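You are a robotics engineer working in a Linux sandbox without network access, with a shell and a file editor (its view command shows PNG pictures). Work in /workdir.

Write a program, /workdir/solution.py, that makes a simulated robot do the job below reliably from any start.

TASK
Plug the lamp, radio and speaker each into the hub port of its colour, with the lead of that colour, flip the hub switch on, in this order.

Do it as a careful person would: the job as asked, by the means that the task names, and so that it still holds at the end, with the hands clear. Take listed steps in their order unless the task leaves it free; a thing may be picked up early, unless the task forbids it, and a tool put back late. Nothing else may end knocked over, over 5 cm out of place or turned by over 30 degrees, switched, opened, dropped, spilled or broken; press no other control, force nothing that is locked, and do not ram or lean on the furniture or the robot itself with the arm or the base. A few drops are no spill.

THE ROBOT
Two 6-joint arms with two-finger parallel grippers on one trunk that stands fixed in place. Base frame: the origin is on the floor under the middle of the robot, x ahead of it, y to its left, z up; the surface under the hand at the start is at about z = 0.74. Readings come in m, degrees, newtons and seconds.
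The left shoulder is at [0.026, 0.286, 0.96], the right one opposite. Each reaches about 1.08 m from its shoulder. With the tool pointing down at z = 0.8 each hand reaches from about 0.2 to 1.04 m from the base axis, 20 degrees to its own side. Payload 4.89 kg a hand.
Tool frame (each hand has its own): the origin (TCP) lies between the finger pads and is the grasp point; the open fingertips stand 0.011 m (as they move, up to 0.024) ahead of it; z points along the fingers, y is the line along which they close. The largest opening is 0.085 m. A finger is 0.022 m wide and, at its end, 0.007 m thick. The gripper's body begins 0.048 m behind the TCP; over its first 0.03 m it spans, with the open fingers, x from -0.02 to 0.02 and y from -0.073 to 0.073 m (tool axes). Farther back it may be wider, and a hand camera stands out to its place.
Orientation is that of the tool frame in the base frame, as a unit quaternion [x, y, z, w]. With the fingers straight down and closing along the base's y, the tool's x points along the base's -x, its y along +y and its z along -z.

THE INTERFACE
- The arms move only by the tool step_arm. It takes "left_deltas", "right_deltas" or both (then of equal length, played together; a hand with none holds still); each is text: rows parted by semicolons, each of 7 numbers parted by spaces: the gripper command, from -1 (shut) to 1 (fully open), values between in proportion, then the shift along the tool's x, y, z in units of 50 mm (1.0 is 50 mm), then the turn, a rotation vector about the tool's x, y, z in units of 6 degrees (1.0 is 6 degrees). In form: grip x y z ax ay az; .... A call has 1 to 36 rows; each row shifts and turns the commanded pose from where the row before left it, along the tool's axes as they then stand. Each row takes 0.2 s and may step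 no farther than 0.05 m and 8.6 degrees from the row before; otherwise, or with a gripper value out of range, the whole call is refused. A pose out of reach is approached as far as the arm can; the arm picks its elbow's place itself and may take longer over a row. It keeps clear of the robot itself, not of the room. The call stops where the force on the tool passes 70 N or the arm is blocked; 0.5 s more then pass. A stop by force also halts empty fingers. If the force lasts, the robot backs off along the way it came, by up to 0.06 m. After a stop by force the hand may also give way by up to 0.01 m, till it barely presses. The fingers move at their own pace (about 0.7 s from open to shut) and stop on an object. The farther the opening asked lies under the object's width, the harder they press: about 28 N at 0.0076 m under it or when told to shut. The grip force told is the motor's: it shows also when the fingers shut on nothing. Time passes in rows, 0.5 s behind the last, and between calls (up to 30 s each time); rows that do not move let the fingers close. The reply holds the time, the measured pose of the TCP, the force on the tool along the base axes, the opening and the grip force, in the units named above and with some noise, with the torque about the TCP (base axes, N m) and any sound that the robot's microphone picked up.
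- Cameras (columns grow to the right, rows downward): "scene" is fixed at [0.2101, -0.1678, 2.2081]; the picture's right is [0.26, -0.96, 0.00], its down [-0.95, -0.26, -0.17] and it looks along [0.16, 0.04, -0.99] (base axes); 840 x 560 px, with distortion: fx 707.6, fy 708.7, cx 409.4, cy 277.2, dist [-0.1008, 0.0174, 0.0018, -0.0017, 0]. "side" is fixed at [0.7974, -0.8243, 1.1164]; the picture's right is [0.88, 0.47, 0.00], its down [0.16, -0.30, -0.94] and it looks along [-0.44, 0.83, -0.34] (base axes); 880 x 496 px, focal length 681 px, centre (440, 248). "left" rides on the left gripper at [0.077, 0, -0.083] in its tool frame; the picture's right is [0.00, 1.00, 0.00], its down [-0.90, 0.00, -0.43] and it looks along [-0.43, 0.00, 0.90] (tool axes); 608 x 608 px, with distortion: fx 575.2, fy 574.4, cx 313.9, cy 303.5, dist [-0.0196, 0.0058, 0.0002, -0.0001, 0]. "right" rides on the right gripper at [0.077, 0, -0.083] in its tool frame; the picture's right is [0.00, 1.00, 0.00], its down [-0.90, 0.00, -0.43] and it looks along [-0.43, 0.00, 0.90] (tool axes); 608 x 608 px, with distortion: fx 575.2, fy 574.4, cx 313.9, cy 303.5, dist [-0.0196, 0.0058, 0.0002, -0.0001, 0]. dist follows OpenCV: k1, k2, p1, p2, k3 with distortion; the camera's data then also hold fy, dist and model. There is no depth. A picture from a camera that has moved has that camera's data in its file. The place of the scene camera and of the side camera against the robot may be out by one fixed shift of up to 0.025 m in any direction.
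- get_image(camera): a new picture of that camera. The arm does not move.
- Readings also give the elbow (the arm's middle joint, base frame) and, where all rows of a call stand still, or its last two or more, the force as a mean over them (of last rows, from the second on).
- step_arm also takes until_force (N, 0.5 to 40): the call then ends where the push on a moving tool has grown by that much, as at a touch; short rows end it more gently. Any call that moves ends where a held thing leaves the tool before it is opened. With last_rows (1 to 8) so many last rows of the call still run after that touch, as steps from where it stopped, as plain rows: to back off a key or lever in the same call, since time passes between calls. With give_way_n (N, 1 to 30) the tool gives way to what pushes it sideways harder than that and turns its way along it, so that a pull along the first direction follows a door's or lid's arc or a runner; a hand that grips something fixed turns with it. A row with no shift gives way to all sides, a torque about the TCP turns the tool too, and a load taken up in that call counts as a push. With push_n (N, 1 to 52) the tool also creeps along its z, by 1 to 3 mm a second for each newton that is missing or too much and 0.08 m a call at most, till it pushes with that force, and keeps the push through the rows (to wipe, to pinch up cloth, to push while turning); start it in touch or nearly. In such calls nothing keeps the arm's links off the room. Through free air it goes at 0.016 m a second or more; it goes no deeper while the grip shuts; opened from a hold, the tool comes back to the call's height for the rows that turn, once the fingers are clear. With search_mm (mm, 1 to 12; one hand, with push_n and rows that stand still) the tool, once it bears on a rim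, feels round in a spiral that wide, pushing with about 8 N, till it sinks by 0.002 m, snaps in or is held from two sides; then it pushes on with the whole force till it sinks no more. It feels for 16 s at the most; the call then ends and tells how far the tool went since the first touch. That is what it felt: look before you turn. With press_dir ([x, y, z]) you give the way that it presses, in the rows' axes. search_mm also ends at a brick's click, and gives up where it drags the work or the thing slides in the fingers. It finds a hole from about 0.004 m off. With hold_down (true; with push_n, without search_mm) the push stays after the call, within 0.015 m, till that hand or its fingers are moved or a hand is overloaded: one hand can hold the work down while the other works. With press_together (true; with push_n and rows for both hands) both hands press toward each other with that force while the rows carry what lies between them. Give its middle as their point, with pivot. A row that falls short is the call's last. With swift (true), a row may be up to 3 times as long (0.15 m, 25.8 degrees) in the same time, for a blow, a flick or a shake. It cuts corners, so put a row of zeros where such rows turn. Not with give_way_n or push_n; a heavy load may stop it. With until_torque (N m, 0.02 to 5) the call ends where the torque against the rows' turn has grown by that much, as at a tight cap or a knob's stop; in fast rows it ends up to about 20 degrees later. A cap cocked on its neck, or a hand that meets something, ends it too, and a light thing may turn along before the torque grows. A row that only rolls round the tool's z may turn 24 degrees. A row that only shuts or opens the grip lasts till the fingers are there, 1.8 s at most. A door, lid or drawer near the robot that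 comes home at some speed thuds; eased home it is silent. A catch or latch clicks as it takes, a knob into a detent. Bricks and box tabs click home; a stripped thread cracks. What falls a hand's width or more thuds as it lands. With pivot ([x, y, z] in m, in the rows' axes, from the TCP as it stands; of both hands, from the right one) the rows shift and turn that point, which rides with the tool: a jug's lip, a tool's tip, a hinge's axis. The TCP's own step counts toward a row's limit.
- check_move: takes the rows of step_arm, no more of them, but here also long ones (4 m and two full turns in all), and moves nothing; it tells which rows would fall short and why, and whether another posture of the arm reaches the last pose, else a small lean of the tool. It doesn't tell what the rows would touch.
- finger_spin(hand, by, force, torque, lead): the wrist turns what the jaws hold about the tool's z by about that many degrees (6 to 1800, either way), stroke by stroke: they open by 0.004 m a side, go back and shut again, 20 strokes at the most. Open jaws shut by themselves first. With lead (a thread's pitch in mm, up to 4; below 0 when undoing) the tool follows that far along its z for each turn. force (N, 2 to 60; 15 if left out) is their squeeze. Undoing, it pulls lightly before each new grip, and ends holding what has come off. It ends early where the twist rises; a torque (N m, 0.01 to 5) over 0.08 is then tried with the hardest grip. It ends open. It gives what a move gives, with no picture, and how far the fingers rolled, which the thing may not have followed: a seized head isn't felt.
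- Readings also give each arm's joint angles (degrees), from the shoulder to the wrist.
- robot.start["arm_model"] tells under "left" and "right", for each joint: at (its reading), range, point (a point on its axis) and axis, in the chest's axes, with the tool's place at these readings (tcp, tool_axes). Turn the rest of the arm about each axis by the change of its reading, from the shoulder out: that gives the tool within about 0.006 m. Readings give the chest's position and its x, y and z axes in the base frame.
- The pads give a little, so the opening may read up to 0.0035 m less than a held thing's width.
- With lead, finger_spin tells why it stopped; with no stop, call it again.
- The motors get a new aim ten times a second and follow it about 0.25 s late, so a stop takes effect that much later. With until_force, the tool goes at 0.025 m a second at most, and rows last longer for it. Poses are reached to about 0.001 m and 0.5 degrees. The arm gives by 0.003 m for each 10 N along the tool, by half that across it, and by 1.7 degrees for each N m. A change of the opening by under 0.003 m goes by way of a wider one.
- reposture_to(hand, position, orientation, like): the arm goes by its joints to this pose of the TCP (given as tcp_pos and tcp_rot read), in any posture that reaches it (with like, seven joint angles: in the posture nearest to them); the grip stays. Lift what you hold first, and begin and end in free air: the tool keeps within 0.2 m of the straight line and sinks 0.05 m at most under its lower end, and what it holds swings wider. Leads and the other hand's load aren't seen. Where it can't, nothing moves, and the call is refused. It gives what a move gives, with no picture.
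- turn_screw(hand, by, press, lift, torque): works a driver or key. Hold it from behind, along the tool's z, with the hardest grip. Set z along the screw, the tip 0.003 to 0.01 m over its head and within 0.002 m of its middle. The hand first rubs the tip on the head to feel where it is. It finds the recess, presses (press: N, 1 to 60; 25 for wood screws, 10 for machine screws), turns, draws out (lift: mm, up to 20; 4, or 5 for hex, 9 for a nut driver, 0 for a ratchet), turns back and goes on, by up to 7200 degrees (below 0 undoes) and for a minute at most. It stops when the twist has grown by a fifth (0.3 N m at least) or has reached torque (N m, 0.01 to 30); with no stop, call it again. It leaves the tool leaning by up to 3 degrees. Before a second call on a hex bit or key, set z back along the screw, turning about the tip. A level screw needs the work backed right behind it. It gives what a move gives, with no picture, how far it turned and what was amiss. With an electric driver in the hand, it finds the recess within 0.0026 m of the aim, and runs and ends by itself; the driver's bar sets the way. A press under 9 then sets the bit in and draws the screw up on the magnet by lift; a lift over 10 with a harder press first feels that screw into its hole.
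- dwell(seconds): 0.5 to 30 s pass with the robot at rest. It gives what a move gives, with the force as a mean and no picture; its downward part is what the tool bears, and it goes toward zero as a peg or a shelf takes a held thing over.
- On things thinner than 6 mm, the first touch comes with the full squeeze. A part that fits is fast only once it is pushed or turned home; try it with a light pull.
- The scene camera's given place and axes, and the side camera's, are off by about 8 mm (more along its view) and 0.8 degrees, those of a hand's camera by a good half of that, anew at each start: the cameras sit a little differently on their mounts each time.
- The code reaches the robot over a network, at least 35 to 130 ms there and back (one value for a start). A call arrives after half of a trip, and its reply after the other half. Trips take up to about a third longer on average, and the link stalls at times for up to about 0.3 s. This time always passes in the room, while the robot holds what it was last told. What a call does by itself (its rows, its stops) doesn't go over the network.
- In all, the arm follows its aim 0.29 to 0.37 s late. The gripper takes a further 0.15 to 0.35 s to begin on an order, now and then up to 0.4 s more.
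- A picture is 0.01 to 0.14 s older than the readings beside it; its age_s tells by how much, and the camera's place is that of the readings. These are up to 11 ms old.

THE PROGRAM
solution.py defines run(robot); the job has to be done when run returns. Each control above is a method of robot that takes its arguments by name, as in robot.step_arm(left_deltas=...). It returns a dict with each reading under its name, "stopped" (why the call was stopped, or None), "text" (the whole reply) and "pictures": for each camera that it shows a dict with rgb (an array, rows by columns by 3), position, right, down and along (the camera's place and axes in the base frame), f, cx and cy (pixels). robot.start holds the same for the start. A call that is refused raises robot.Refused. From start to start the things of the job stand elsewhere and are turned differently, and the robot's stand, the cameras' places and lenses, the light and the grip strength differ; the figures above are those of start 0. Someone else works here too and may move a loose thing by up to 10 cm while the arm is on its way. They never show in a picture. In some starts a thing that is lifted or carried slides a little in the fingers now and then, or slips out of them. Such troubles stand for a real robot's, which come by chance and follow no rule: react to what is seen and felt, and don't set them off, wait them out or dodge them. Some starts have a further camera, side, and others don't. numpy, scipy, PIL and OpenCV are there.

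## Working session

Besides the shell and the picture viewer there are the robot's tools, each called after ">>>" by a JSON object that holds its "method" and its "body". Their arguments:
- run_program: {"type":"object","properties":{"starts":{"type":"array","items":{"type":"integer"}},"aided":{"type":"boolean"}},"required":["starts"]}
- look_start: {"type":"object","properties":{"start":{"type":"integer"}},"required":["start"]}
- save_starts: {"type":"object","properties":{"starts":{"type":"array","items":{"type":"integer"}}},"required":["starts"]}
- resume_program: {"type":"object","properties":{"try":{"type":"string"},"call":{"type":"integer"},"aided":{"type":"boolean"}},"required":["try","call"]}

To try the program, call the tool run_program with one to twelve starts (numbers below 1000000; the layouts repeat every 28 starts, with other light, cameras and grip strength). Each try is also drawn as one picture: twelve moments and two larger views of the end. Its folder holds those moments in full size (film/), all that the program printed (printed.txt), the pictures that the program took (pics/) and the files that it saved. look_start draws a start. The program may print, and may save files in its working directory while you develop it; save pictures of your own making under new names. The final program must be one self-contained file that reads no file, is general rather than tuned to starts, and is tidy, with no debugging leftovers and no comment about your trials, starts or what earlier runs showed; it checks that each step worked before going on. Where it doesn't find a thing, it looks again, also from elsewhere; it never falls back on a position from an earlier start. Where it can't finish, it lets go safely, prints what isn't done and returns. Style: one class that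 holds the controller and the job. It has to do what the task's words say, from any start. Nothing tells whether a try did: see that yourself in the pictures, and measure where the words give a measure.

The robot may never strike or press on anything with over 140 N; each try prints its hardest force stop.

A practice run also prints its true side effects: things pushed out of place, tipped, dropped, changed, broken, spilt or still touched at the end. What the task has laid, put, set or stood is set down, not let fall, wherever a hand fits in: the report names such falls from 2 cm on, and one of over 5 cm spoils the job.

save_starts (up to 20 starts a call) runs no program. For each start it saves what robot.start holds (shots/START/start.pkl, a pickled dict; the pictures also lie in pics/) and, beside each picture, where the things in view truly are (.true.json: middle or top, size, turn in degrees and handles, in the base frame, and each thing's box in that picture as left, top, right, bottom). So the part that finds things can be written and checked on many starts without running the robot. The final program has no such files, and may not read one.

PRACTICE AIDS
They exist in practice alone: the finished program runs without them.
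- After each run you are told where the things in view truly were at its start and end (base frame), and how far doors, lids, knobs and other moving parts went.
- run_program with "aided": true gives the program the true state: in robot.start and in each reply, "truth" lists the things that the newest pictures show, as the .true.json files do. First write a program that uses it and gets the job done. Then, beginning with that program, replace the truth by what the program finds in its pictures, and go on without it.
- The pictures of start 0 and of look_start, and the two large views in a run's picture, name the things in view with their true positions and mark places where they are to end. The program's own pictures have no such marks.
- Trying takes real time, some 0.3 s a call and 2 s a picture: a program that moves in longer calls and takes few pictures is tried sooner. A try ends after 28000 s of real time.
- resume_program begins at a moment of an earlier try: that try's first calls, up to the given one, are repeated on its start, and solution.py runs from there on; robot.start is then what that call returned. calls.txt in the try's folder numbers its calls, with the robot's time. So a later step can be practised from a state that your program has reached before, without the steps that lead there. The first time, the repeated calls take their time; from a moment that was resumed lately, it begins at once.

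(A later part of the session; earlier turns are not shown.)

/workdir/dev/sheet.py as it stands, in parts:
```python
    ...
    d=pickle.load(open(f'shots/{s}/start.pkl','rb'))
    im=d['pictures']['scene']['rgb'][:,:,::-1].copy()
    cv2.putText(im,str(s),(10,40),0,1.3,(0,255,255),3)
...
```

View /workdir/v/sheet0.png

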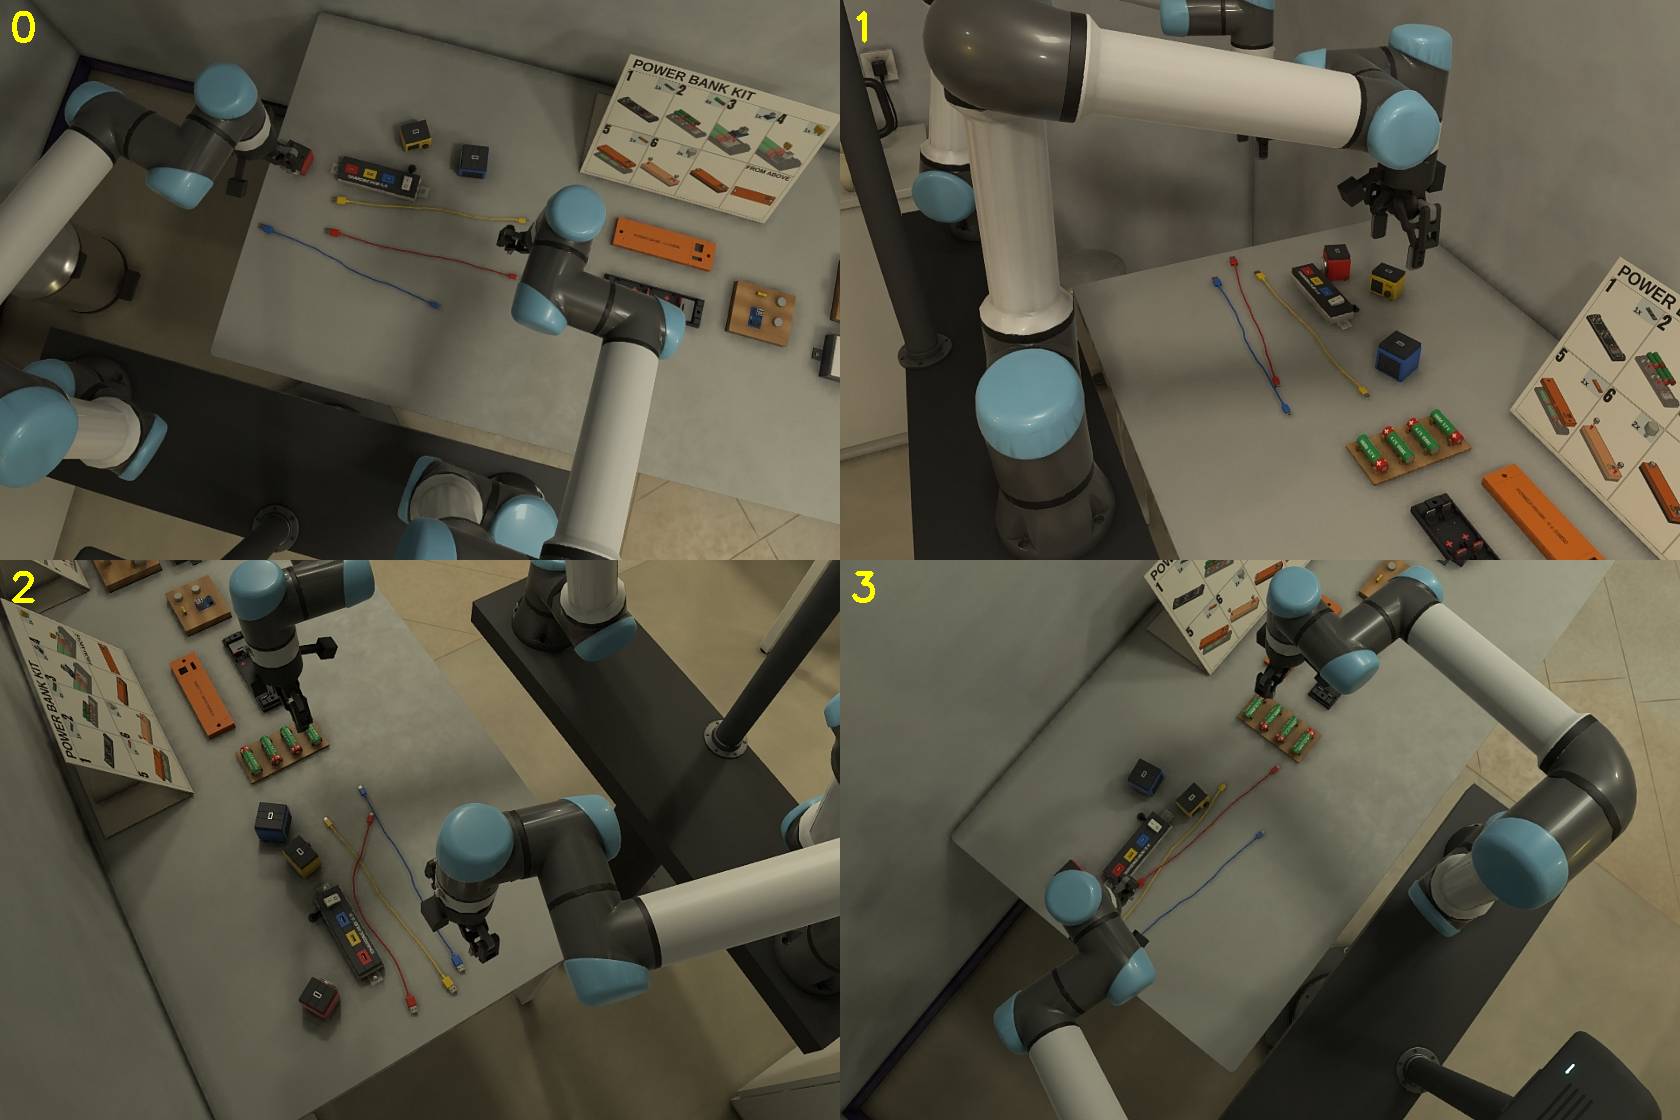

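View /workdir/v/sheet1.png

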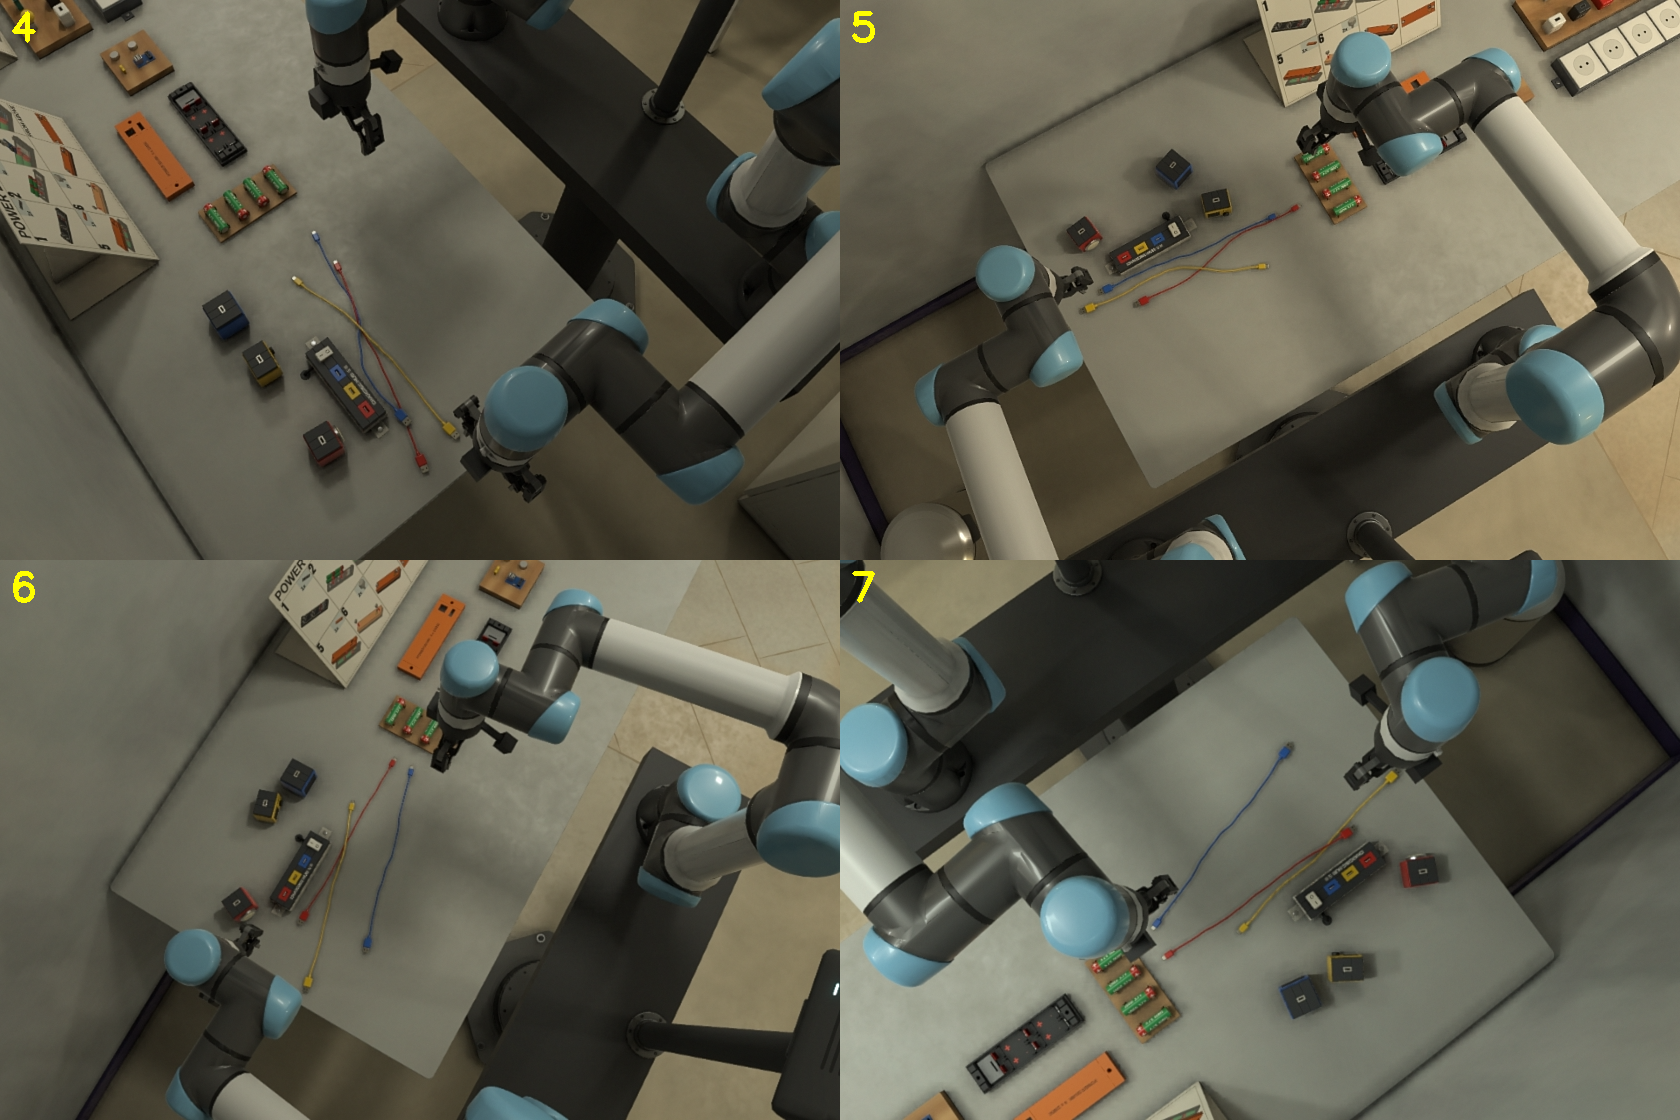

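```bash
cd /workdir; cat > dev/util.py <<'E'
import pickle,cv2,numpy as np,json
def proj(p,P):
    P=np.asarray(P,float); d=P-np.asarray(p['position'])
    x=d@np.asarray(p['right']);y=d@np.asarray(p['down']);z=d@np.asarray(p['along'])
    x=x/z;y=y/z
    k=p.get('dist',[0]*5); r2=x*x+y*y
    s=1+k[0]*r2+k[1]*r2*r2+k[4]*r2**3
    xd=x*s+2*k[2]*x*y+k[3]*(r2+2*x*x); yd=y*s+k[2]*(r2+2*y*y)+2*k[3]*x*y
    return np.stack([p['f']*xd+p['cx'],p.get('fy',p['f'])*yd+p['cy']],-1)
def rect(p,x0,x1,y0,y1,z,res):
    xs=np.arange(x1,x0,-res);ys=np.arange(y1,y0,-res)
    X,Y=np.meshgrid(xs,ys,indexing='ij')
    uv=proj(p,np.stack([X,Y,np.full_like(X,z)],-1)).astype(np.float32)
    return cv2.remap(p['rgb'][:,:,::-1],uv[...,0],uv[...,1],cv2.INTER_CUBIC)
def load(s): return pickle.load(open(f'/workdir/shots/{s}/start.pkl','rb'))
def truth(s): return json.load(open(f'/workdir/shots/{s}/pics/000_scene.true.json'))['things']
E
cat > dev/sheet2.py <<'E'
from util import *
ims=[]
for s in range(28):
    d=load(s)
    im=rect(d['pictures']['scene'],0.33,0.88,-0.45,0.35,0.745,0.0017)
    cv2.putText(im,str(s),(10,40),0,1.0,(0,255,255),2)
    ims.append(im)
    print(s)
    for t in truth(s):
        if 'cell' in t['name'] or 'short' in t['name']: continue
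        print('   ',t['name'],t['centre'],t.get('yaw'),t.get('tilt'),t.get('size'),t.get('axis',''),t.get('now','')) if s in (1,2,4) or 'switch' in t['name'] else 0
for k in range(2):
    x=ims[k*16:k*16+16]
    cv2.imwrite(f'/workdir/v/sheet{k}.png',np.vstack([np.hstack(x[i:i+4]) for i in range(0,len(x),4)]))
E
cd dev; python3 sheet2.py | paste -sd' ' | fold -w 4000
```

```text
0     hub switch [0.645, -0.06, 0.772] None None None [0.0, 1.0, 0.0] -12.0 1     red lead usb-a plug [0.535, 0.14, 0.744] 168.0 90 [0.016, 0.008, 0.036]       red lead usb-c plug [0.458, -0.239, 0.743] -11.0 90 [0.011, 0.006, 0.029]       yellow lead usb-a plug [0.565, 0.067, 0.744] -177.0 90 [0.016, 0.008, 0.036]       yellow lead usb-c plug [0.582, -0.321, 0.743] 3.0 90 [0.011, 0.006, 0.029]       blue lead usb-a plug [0.474, 0.08, 0.744] 176.0 90 [0.016, 0.008, 0.036]       blue lead usb-c plug [0.444, -0.306, 0.743] -3.0 90 [0.011, 0.006, 0.029]       hub switch [0.645, -0.11, 0.772] None None None [0.0, 1.0, 0.0] -12.0     blue speaker [0.666, -0.292, 0.769] -67.0 0 [0.056, 0.056, 0.058]       red lamp [0.712, 0.015, 0.77] -106.0 0 [0.052, 0.054, 0.06]   2     red lead usb-a plug [0.711, 0.118, 0.744] 170.0 90 [0.016, 0.008, 0.036]       red lead usb-c plug [0.601, -0.23, 0.744] -41.0 90 [0.011, 0.006, 0.029]       yellow lead usb-a plug [0.638, 0.122, 0.744] -174.0 90 [0.016, 0.008, 0.036]       yellow lead usb-c plug [0.675, -0.264, 0.743] 5.0 90 [0.011, 0.006, 0.029]       blue lead usb-a plug [0.603, 0.097, 0.744] 177.0 90 [0.016, 0.008, 0.036]       blue lead usb-c plug [0.585, -0.291, 0.743] -2.0 90 [0.011, 0.006, 0.029]       hub switch [0.745, -0.11, 0.772] None None None [0.0, 1.0, 0.0] -12.0     blue speaker [0.769, -0.307, 0.769] -127.0 0 [0.056, 0.056, 0.058]   3     hub switch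 [0.645, -0.06, 0.772] None None None [0.0, 1.0, 0.0] -12.0 4     red lead usb-a plug [0.724, 0.232, 0.744] 165.0 90 [0.016, 0.008, 0.036]       red lead usb-c plug [0.623, -0.141, 0.743] -12.0 89 [0.011, 0.006, 0.029]       yellow lead usb-a plug [0.653, 0.22, 0.744] -175.0 90 [0.016, 0.008, 0.036]       yellow lead usb-c plug [0.698, -0.162, 0.743] 11.0 90 [0.011, 0.006, 0.029]       blue lead usb-a plug [0.702, 0.152, 0.747] -175.0 94 [0.016, 0.008, 0.036]       blue lead usb-c plug [0.619, -0.217, 0.743] -12.0 90 [0.011, 0.006, 0.029]       hub switch [0.745, -0.01, 0.772] None None None [0.0, 1.0, 0.0] -12.0     red lamp [0.831, 0.113, 0.77] -97.0 0 [0.052, 0.054, 0.06]   5     hub switch [0.645, 0.04, 0.772] None None None [0.0, 1.0, 0.0] -12.0 6     hub switch [0.695, -0.01, 0.772] None None None [0.0, 1.0, 0.0] -12.0 7     hub switch [0.645, -0.01, 0.772] None None None [0.0, 1.0, 0.0] -12.0 8     hub switch [0.695, 0.04, 0.772] None None None [0.0, 1.0, 0.0] -12.0 9     hub switch [0.645, 0.04, 0.772] None None None [0.0, 1.0, 0.0] -12.0 10     hub switch [0.645, -0.01, 0.772] None None None [0.0, 1.0, 0.0] -12.0 11     hub switch [0.745, 0.09, 0.772] None None None [0.0, 1.0, 0.0] -12.0 12     hub switch [0.695, 0.04, 0.772] None None None [0.0, 1.0, 0.0] -12.0 13     hub switch [0.645, 0.04, 0.772] None None None [0.0, 1.0, 0.0] -12.0 14     hub switch [0.645, -0.06, 0.772] None None None [0.0, 1.0, 0.0] -12.0 15     hub switch [0.645, -0.01, 0.772] None None None [0.0, 1.0, 0.0] -12.0 16     hub switch [0.695, 0.04, 0.772] None None None [0.0, 1.0, 0.0] -12.0 17     hub switch [0.645, -0.01, 0.772] None None None [0.0, 1.0, 0.0] -12.0 18     hub switch [0.645, -0.01, 0.772] None None None [0.0, 1.0, 0.0] -12.0 19     hub switch [0.745, 0.09, 0.772] None None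 None [0.0, 1.0, 0.0] -12.0 20     hub switch [0.645, -0.01, 0.772] None None None [0.0, 1.0, 0.0] -12.0 21     hub switch [0.645, -0.11, 0.772] None None None [0.0, 1.0, 0.0] -12.0 22     hub switch [0.645, 0.04, 0.772] None None None [0.0, 1.0, 0.0] -12.0 23     hub switch [0.745, 0.04, 0.772] None None None [0.0, 1.0, 0.0] -12.0 24     hub switch [0.645, -0.06, 0.772] None None None [0.0, 1.0, 0.0] -12.0 25     hub switch [0.795, 0.04, 0.772] None None None [0.0, 1.0, 0.0] -12.0 26     hub switch [0.695, 0.04, 0.772] None None None [0.0, 1.0, 0.0] -12.0 27     hub switch [0.695, -0.06, 0.772] None None None [0.0, 1.0, 0.0] -12.0
```

View /workdir/v/sheet0.png

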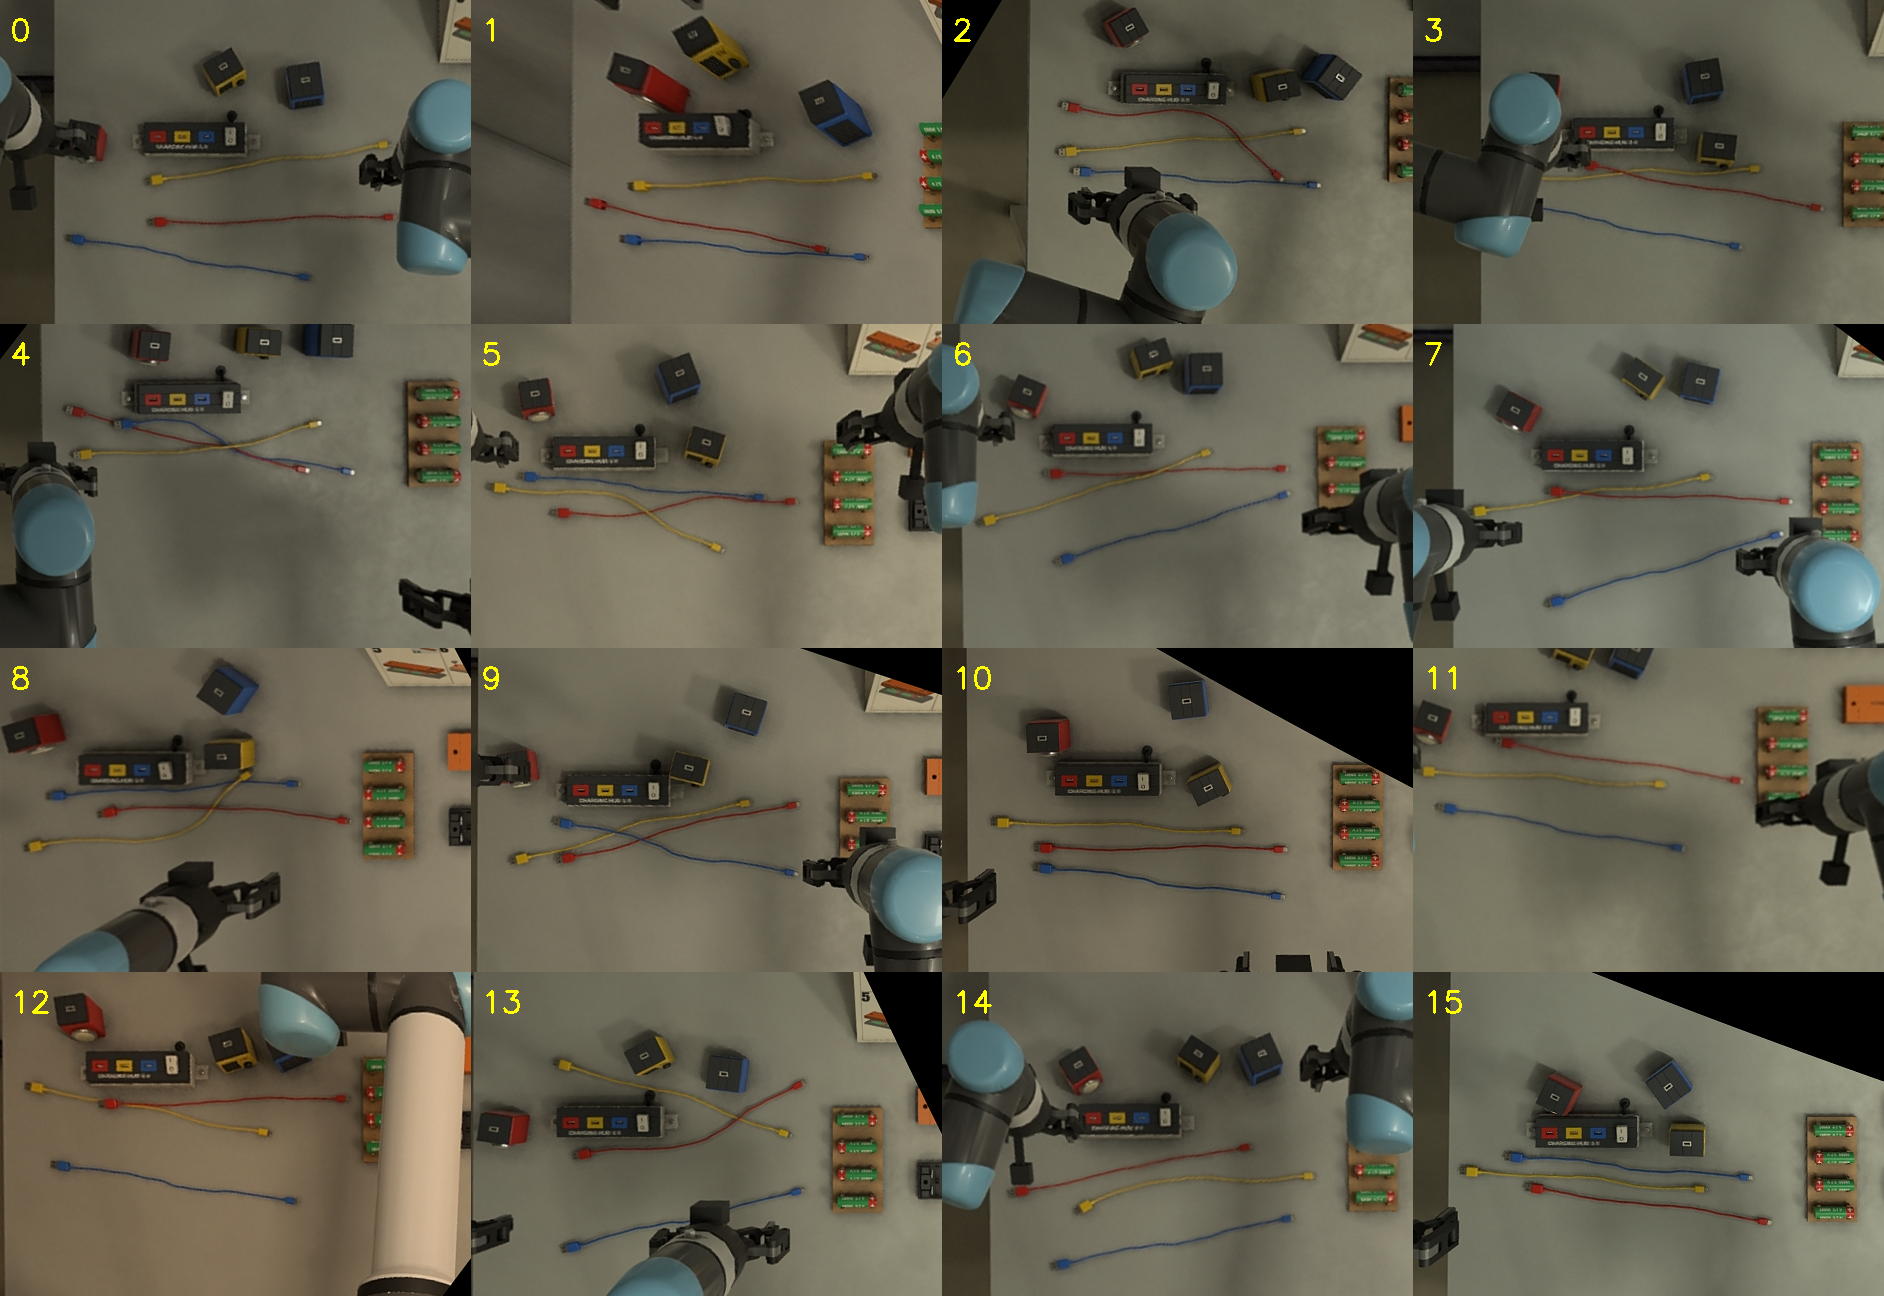

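View /workdir/v/sheet1.png

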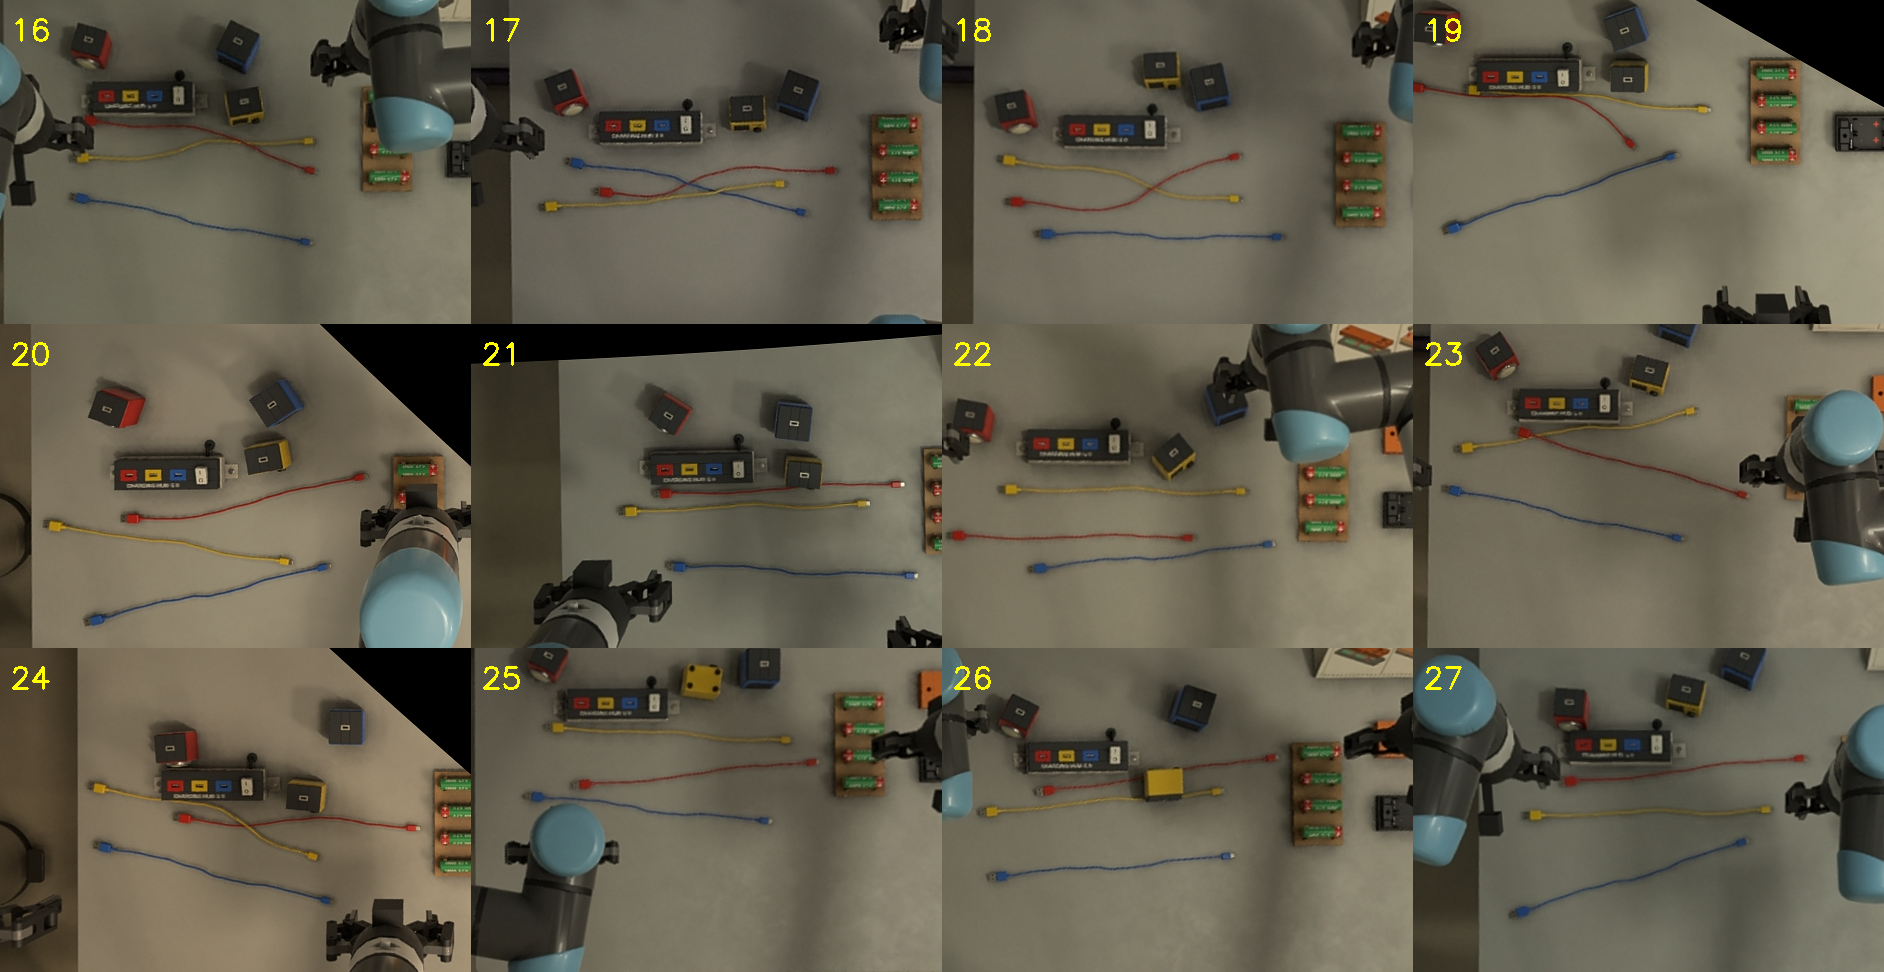

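>>> {"method": "look_start", "body": {"start": 26}}

```text
time: 0.0
left_tcp_pos: [0.6865, 0.332, 0.9986]
left_tcp_rot: [0.0, 1.0, 0.0, 0.0]
left_contact_force: [0.3, 0.8, 0.1]
left_ft_torque: [0.02, 0.0, 0.0]
left_gripper_width: 0.0851
left_finger_force: 0.1
left_joint angles: [-4.2, 19.9, 0.0, 87.7, 107.7, 90.0, -4.2]
left_elbow: [0.205, 0.4206, 1.3599]
right_tcp_pos: [0.6524, -0.3066, 0.9902]
right_tcp_rot: [0.0, 1.0, 0.0, 0.0]
right_contact_force: [0.6, 0.1, 0.0]
right_ft_torque: [-0.03, -0.02, -0.02]
right_gripper_width: 0.0852
right_finger_force: 0.0
right_joint angles: [-2.0, 16.4, 0.0, 93.8, 110.2, 90.0, -2.0]
right_elbow: [0.184, -0.4171, 1.3701]
chest position: [-0.0001, 0.0002, 0.9601]
chest axes: [[1.0, 0.0004, 0.0], [-0.0004, 1.0, 0.0], [0.0, 0.0, 1.0]]
pictures: runs/003_start26/pics/000_scene.png, runs/003_start26/pics/000_right.png, runs/003_start26/pics/000_left.png, runs/003_start26/pics/000_side.png
```

```bash
cd /workdir/dev; cat > t1.py <<'E'
from util import *
import collections
for s in range(28):
    names={}
    for c in ['scene','left','right','side']:
        for t in json.load(open(f'/workdir/shots/{s}/pics/000_{c}.true.json'))['things']:
            names[t['name']]=t
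    print(s,[(n,t['centre'],t['yaw'],t['tilt']) for n,t in names.items() if any(k in n for k in('lamp','radio','speaker'))], [n for n in names if not any(k in n for k in('lamp','radio','speaker','lead','cell','switch'))])
    print('     ',[(n[0]+n[-6],t['centre'],int(t['yaw']),t['tilt']) for n,t in names.items() if 'plug' in n and (t['tilt']!=90 or t['centre'][2]>0.7445)])
ims=[]
for s in (25,26,13,8,19,21):
    ims.append(load(s)['pictures']['side']['rgb'][:,:,::-1])
cv2.imwrite('../v/a.png',np.vstack([np.hstack(ims[i:i+2]) for i in (0,2,4)]))
E
python3 t1.py
```

```text
0 [('red lamp', [0.636, 0.179, 0.77], -100.0, 0)] []
      []
1 [('blue speaker', [0.666, -0.292, 0.769], -67.0, 0), ('red lamp', [0.712, 0.015, 0.77], -106.0, 0)] []
      []
2 [('blue speaker', [0.769, -0.307, 0.769], -127.0, 0)] []
      []
3 [('red lamp', [0.708, 0.133, 0.77], -96.0, 0)] []
      [('ra', [0.596, 0.057, 0.744], 171, 88)]
4 [('red lamp', [0.831, 0.113, 0.77], -97.0, 0)] []
      [('rc', [0.623, -0.141, 0.743], -12, 89), ('ba', [0.702, 0.152, 0.747], -175, 94)]
5 [('red lamp', [0.727, 0.21, 0.77], -81.0, 0)] []
      []
6 [('red lamp', [0.762, 0.177, 0.77], -113.0, 0)] []
      [('yc', [0.675, -0.126, 0.743], 18, 89)]
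7 [('red lamp', [0.714, 0.171, 0.77], -118.0, 0)] []
      [('ra', [0.585, 0.115, 0.744], 177, 88)]
8 [('yellow radio', [0.716, -0.06, 0.766], -90.0, 0)] []
      [('yc', [0.681, -0.074, 0.744], 35, 87)]
9 [('red lamp', [0.68, 0.262, 0.77], -80.0, 0)] []
      []
10 [('red lamp', [0.715, 0.143, 0.77], -88.0, 0), ('yellow radio', [0.636, -0.117, 0.766], -64.0, 0)] []
      []
11 [('red lamp', [0.734, 0.324, 0.77], -110.0, 0)] []
      []
12 [('blue speaker', [0.728, -0.146, 0.769], -66.0, 0)] []
      [('ra', [0.641, 0.157, 0.746], -179, 89)]
13 [('red lamp', [0.634, 0.269, 0.77], -98.0, 0)] []
      []
14 [('red lamp', [0.721, 0.078, 0.77], -59.0, 0)] []
      []
15 [('red lamp', [0.706, 0.095, 0.77], -116.0, 0)] []
      []
16 [('yellow radio', [0.676, -0.069, 0.766], -79.0, 0)] []
      []
17 [('blue speaker', [0.692, -0.194, 0.769], -110.0, 0)] []
      []
18 [('red lamp', [0.671, 0.21, 0.77], -78.0, 0)] []
      []
19 [('red lamp', [0.825, 0.297, 0.77], -94.0, 0)] []
      []
20 [('red lamp', [0.752, 0.128, 0.77], -110.0, 0)] []
      []
21 [('red lamp', [0.733, 0.0, 0.77], -123.0, 0)] []
      []
22 [('blue speaker', [0.718, -0.145, 0.769], -70.0, 0), ('red lamp', [0.679, 0.271, 0.77], -100.0, 0), ('yellow radio', [0.623, -0.06, 0.766], -50.0, 0)] []
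      []
23 [('yellow radio', [0.792, -0.033, 0.766], -105.0, 0)] []
      [('ra', [0.702, 0.18, 0.744], 164, 88)]
24 [('yellow radio', [0.626, -0.156, 0.766], -96.0, 0)] []
      []
25 [('blue speaker', [0.852, -0.137, 0.769], -91.0, 0)] []
      []
26 [('red lamp', [0.759, 0.2, 0.77], -117.0, 0)] []
      []
27 [('red lamp', [0.751, 0.081, 0.77], -94.0, 0)] []
      []
```

View /workdir/v/a.png

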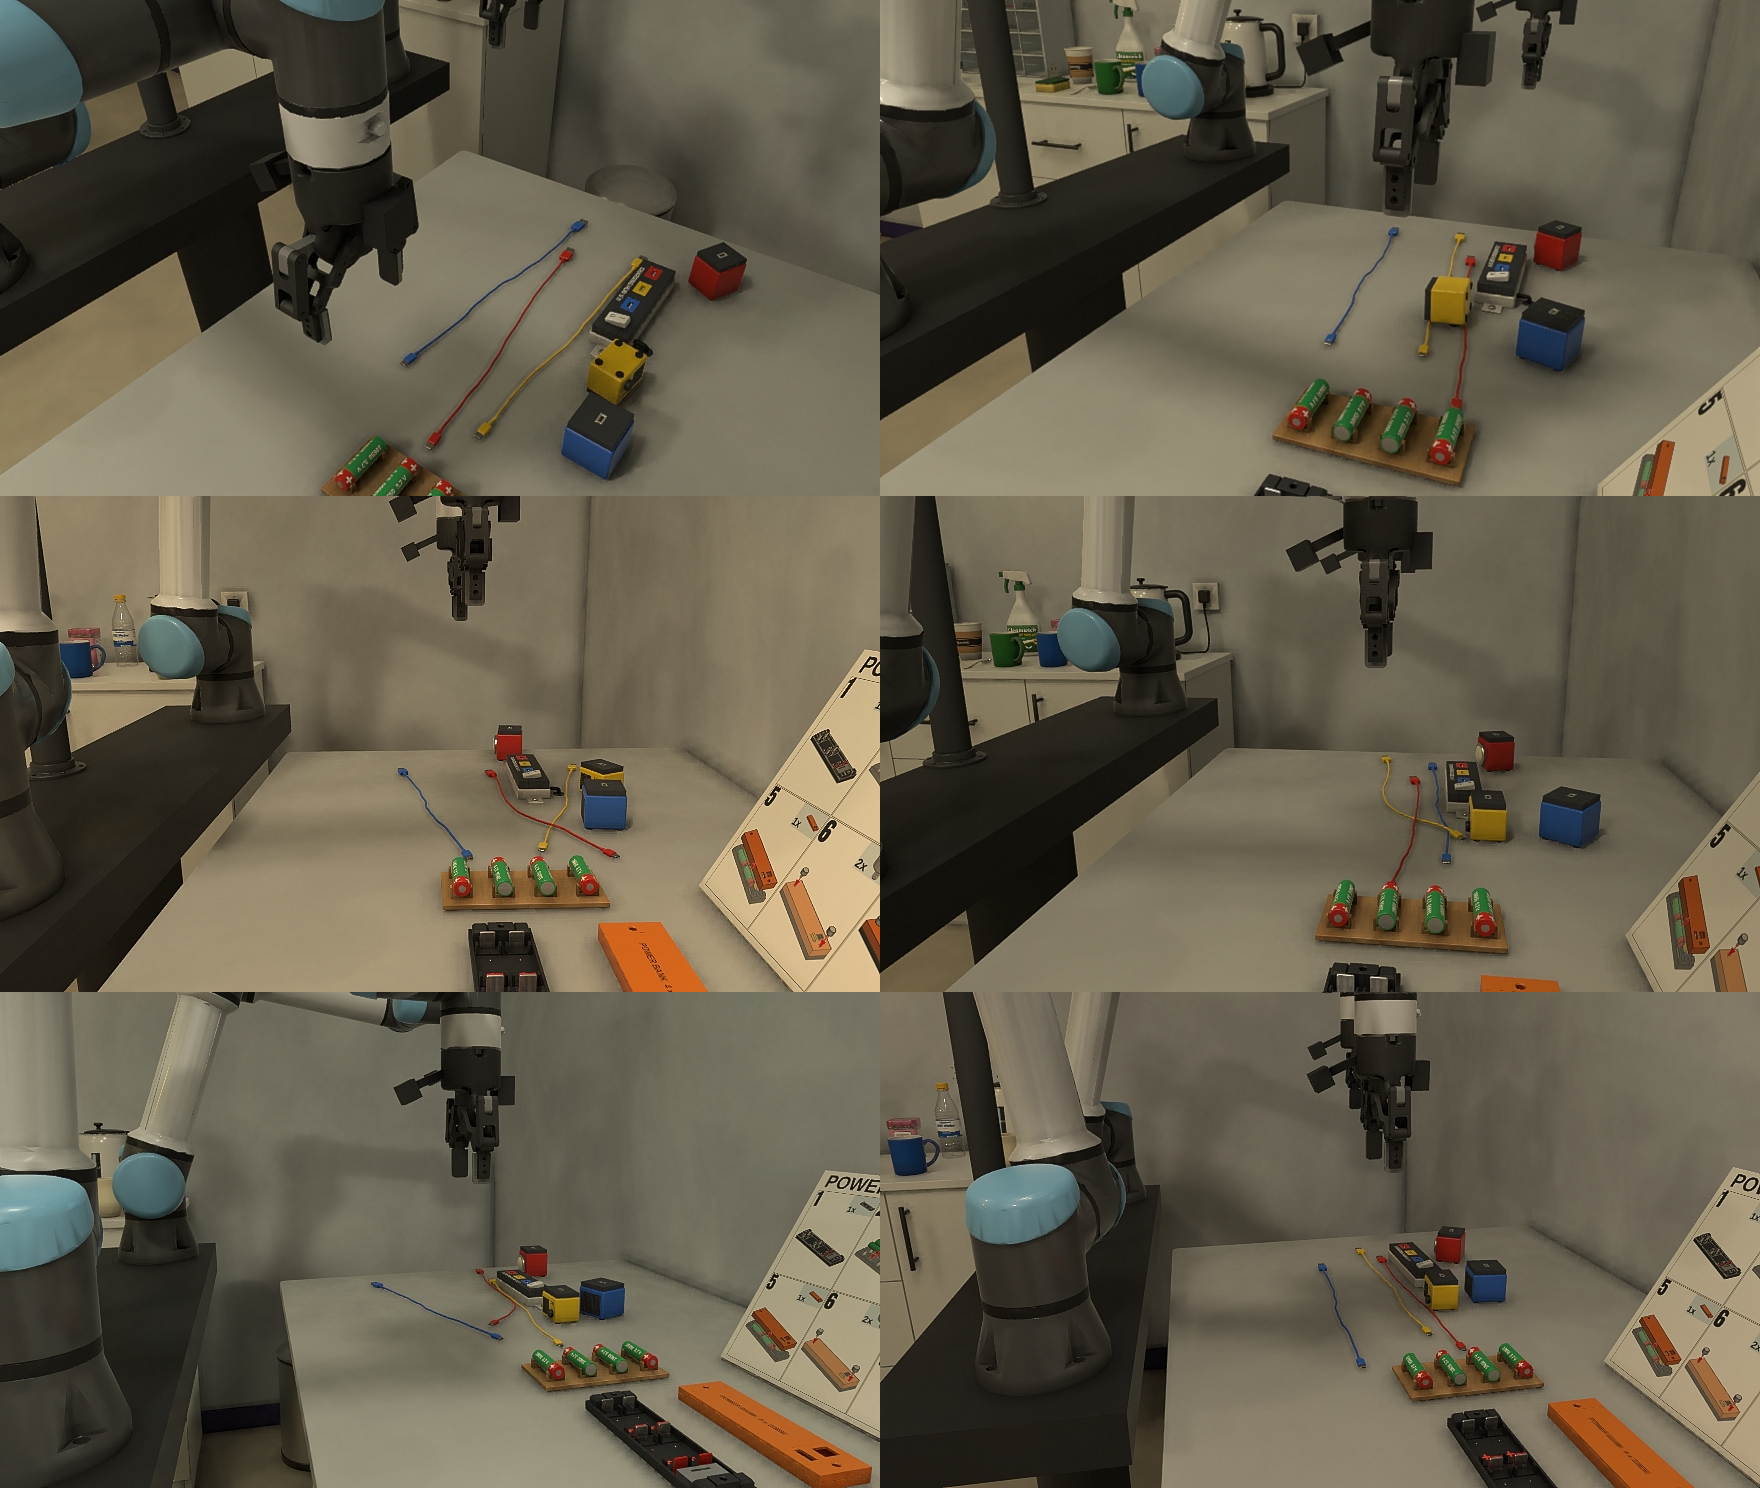

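```bash
cd /workdir; cat > dev/base.py <<'E'
import numpy as np, cv2, pickle, time
from scipy.spatial.transform import Rotation as Rot

def unit(v):
    v=np.asarray(v,float); return v/np.linalg.norm(v)
def frame(z,x):
    z=unit(z); x=np.asarray(x,float); x=unit(x-z*(x@z)); return np.stack([x,np.cross(z,x),z],1)
def rv(v): return Rot.from_rotvec(v).as_matrix()
def down(yaw,tilt=0):
    """camera side toward azimuth yaw; tilt>0 leans the fingers toward the camera side"""
    a=np.radians(yaw); t=np.radians(tilt); h=np.array([np.cos(a),np.sin(a),0]); u=np.array([0,0,1.])
    return frame(h*np.sin(t)-u*np.cos(t), h*np.cos(t)+u*np.sin(t))
CAM=np.array([0.077,0,-0.083]); CAL=unit([-0.43,0,0.90])
class X:
    def __init__(s,robot):
        s.r=robot; s.last=dict(robot.start); s.grip={h:2*robot.start[h+'_gripper_width']/0.085-1 for h in('left','right')}; s.log=[]
        s.grip={h:(-1 if robot.start[h+'_finger_force']>5 else min(1,g)) for h,g in s.grip.items()}
    def pose(s,h): return np.array(s.last[h+'_tcp_pos']),Rot.from_quat(s.last[h+'_tcp_rot']).as_matrix()
    def rows(s,h,p,R,step=0.04,turn=7,g=None):
        p0,R0=s.pose(h); R=R0 if R is None else R
        w=Rot.from_matrix(R0.T@R).as_rotvec()
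        n=int(max(1,np.ceil(np.linalg.norm(p-p0)/step),np.ceil(np.degrees(np.linalg.norm(w))/turn)))
        out=[]
        for i in range(n):
            Ri=R0@rv(w*i/n); d=Ri.T@(p-p0)/n/0.05; a=np.degrees(w/n)/6
            out.append(' '.join('%.5f'%v for v in [s.grip[h],*d,*a]))
        return out
    def step(s,h,rows,**k):
        for i in range(0,len(rows),36):
            s.last=s.r.step_arm(**{h+'_deltas':';'.join(rows[i:i+36])},**k)
            if s.last['stopped']: print('STOP',s.last['stopped']);break
        return s.last
    def move(s,h,p,R=None,step=0.04,turn=7,**k):
        p=np.array(p,float); R=s.pose(h)[1] if R is None else R
        s.step(h,s.rows(h,p,R,step,turn),**k)
        q,Q=s.pose(h)
        print('move',h,p.round(4),'err mm',((q-p)*1e3).round(1),'deg',np.degrees(Rot.from_matrix(Q@R.T).as_rotvec()).round(2),'F',s.last[h+'_contact_force'],'t',s.last['time'],s.last[h+'_joint angles'])
    def width(s,h,w,n=1):
        s.grip[h]=float(np.clip(2*w/0.085-1,-1,1))
        s.step(h,['%.4f 0 0 0 0 0 0'%s.grip[h]]*n)
        print('width',s.last[h+'_gripper_width'],s.last[h+'_finger_force'])
    def pic(s,c,tag=''):
        r=s.r.get_image(camera=c); p=dict(r['pictures'][c]); 
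        if 'left_tcp_pos' in r: s.last=r
        p['cam']=c;p['tag']=tag;p['read']={k:v for k,v in r.items() if k not in('pictures','text')}
        s.log.append(p); return p
    def look(s,h,target,R,dist,tag=''):
        s.move(h,np.array(target)-R@(CAM+CAL*dist),R); return s.pic(h,tag)
    def save(s):
        pickle.dump(s.log,open('log.pkl','wb'))
    def truth(s,name):
        for t in s.last.get('truth',[]) if isinstance(s.last.get('truth'),list) else s.last['truth']['things']:
            if t['name']==name: return t
E
cat > dev/e1.py <<'E'
def run(robot):
    x=X(robot)
    print(type(robot.start['truth']),str(robot.start['truth'])[:300])
    t=time.time()
    x.move('right',[0.45,-0.4,1.1])
    print(x.last['text'],list(x.last),list(x.last['pictures']),time.time()-t)
    t=time.time()
    hub=[0.645,0.02,0.77]
    x.look('left',hub,down(180,-25),0.2); print(x.last['text'][:200],time.time()-t)
    x.look('left',hub,down(180,0),0.17)
    x.look('left',hub,down(180,15),0.17)
    x.look('left',hub,down(120,0),0.2)
    x.look('left',hub,down(70,0),0.2)
    x.look('left',hub,down(240,0),0.2)
    x.look('left',hub,down(290,0),0.2)
    x.look('left',[0.636,0.179,0.8],down(180,-20),0.17)
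    x.look('left',[0.55,0.07,0.745],down(180,-20),0.17)
    x.look('left',[0.64,-0.06,0.77],down(180,0),0.17)
    x.save()
E
cat dev/base.py dev/e1.py > solution.py
```

```text
(no output)
```

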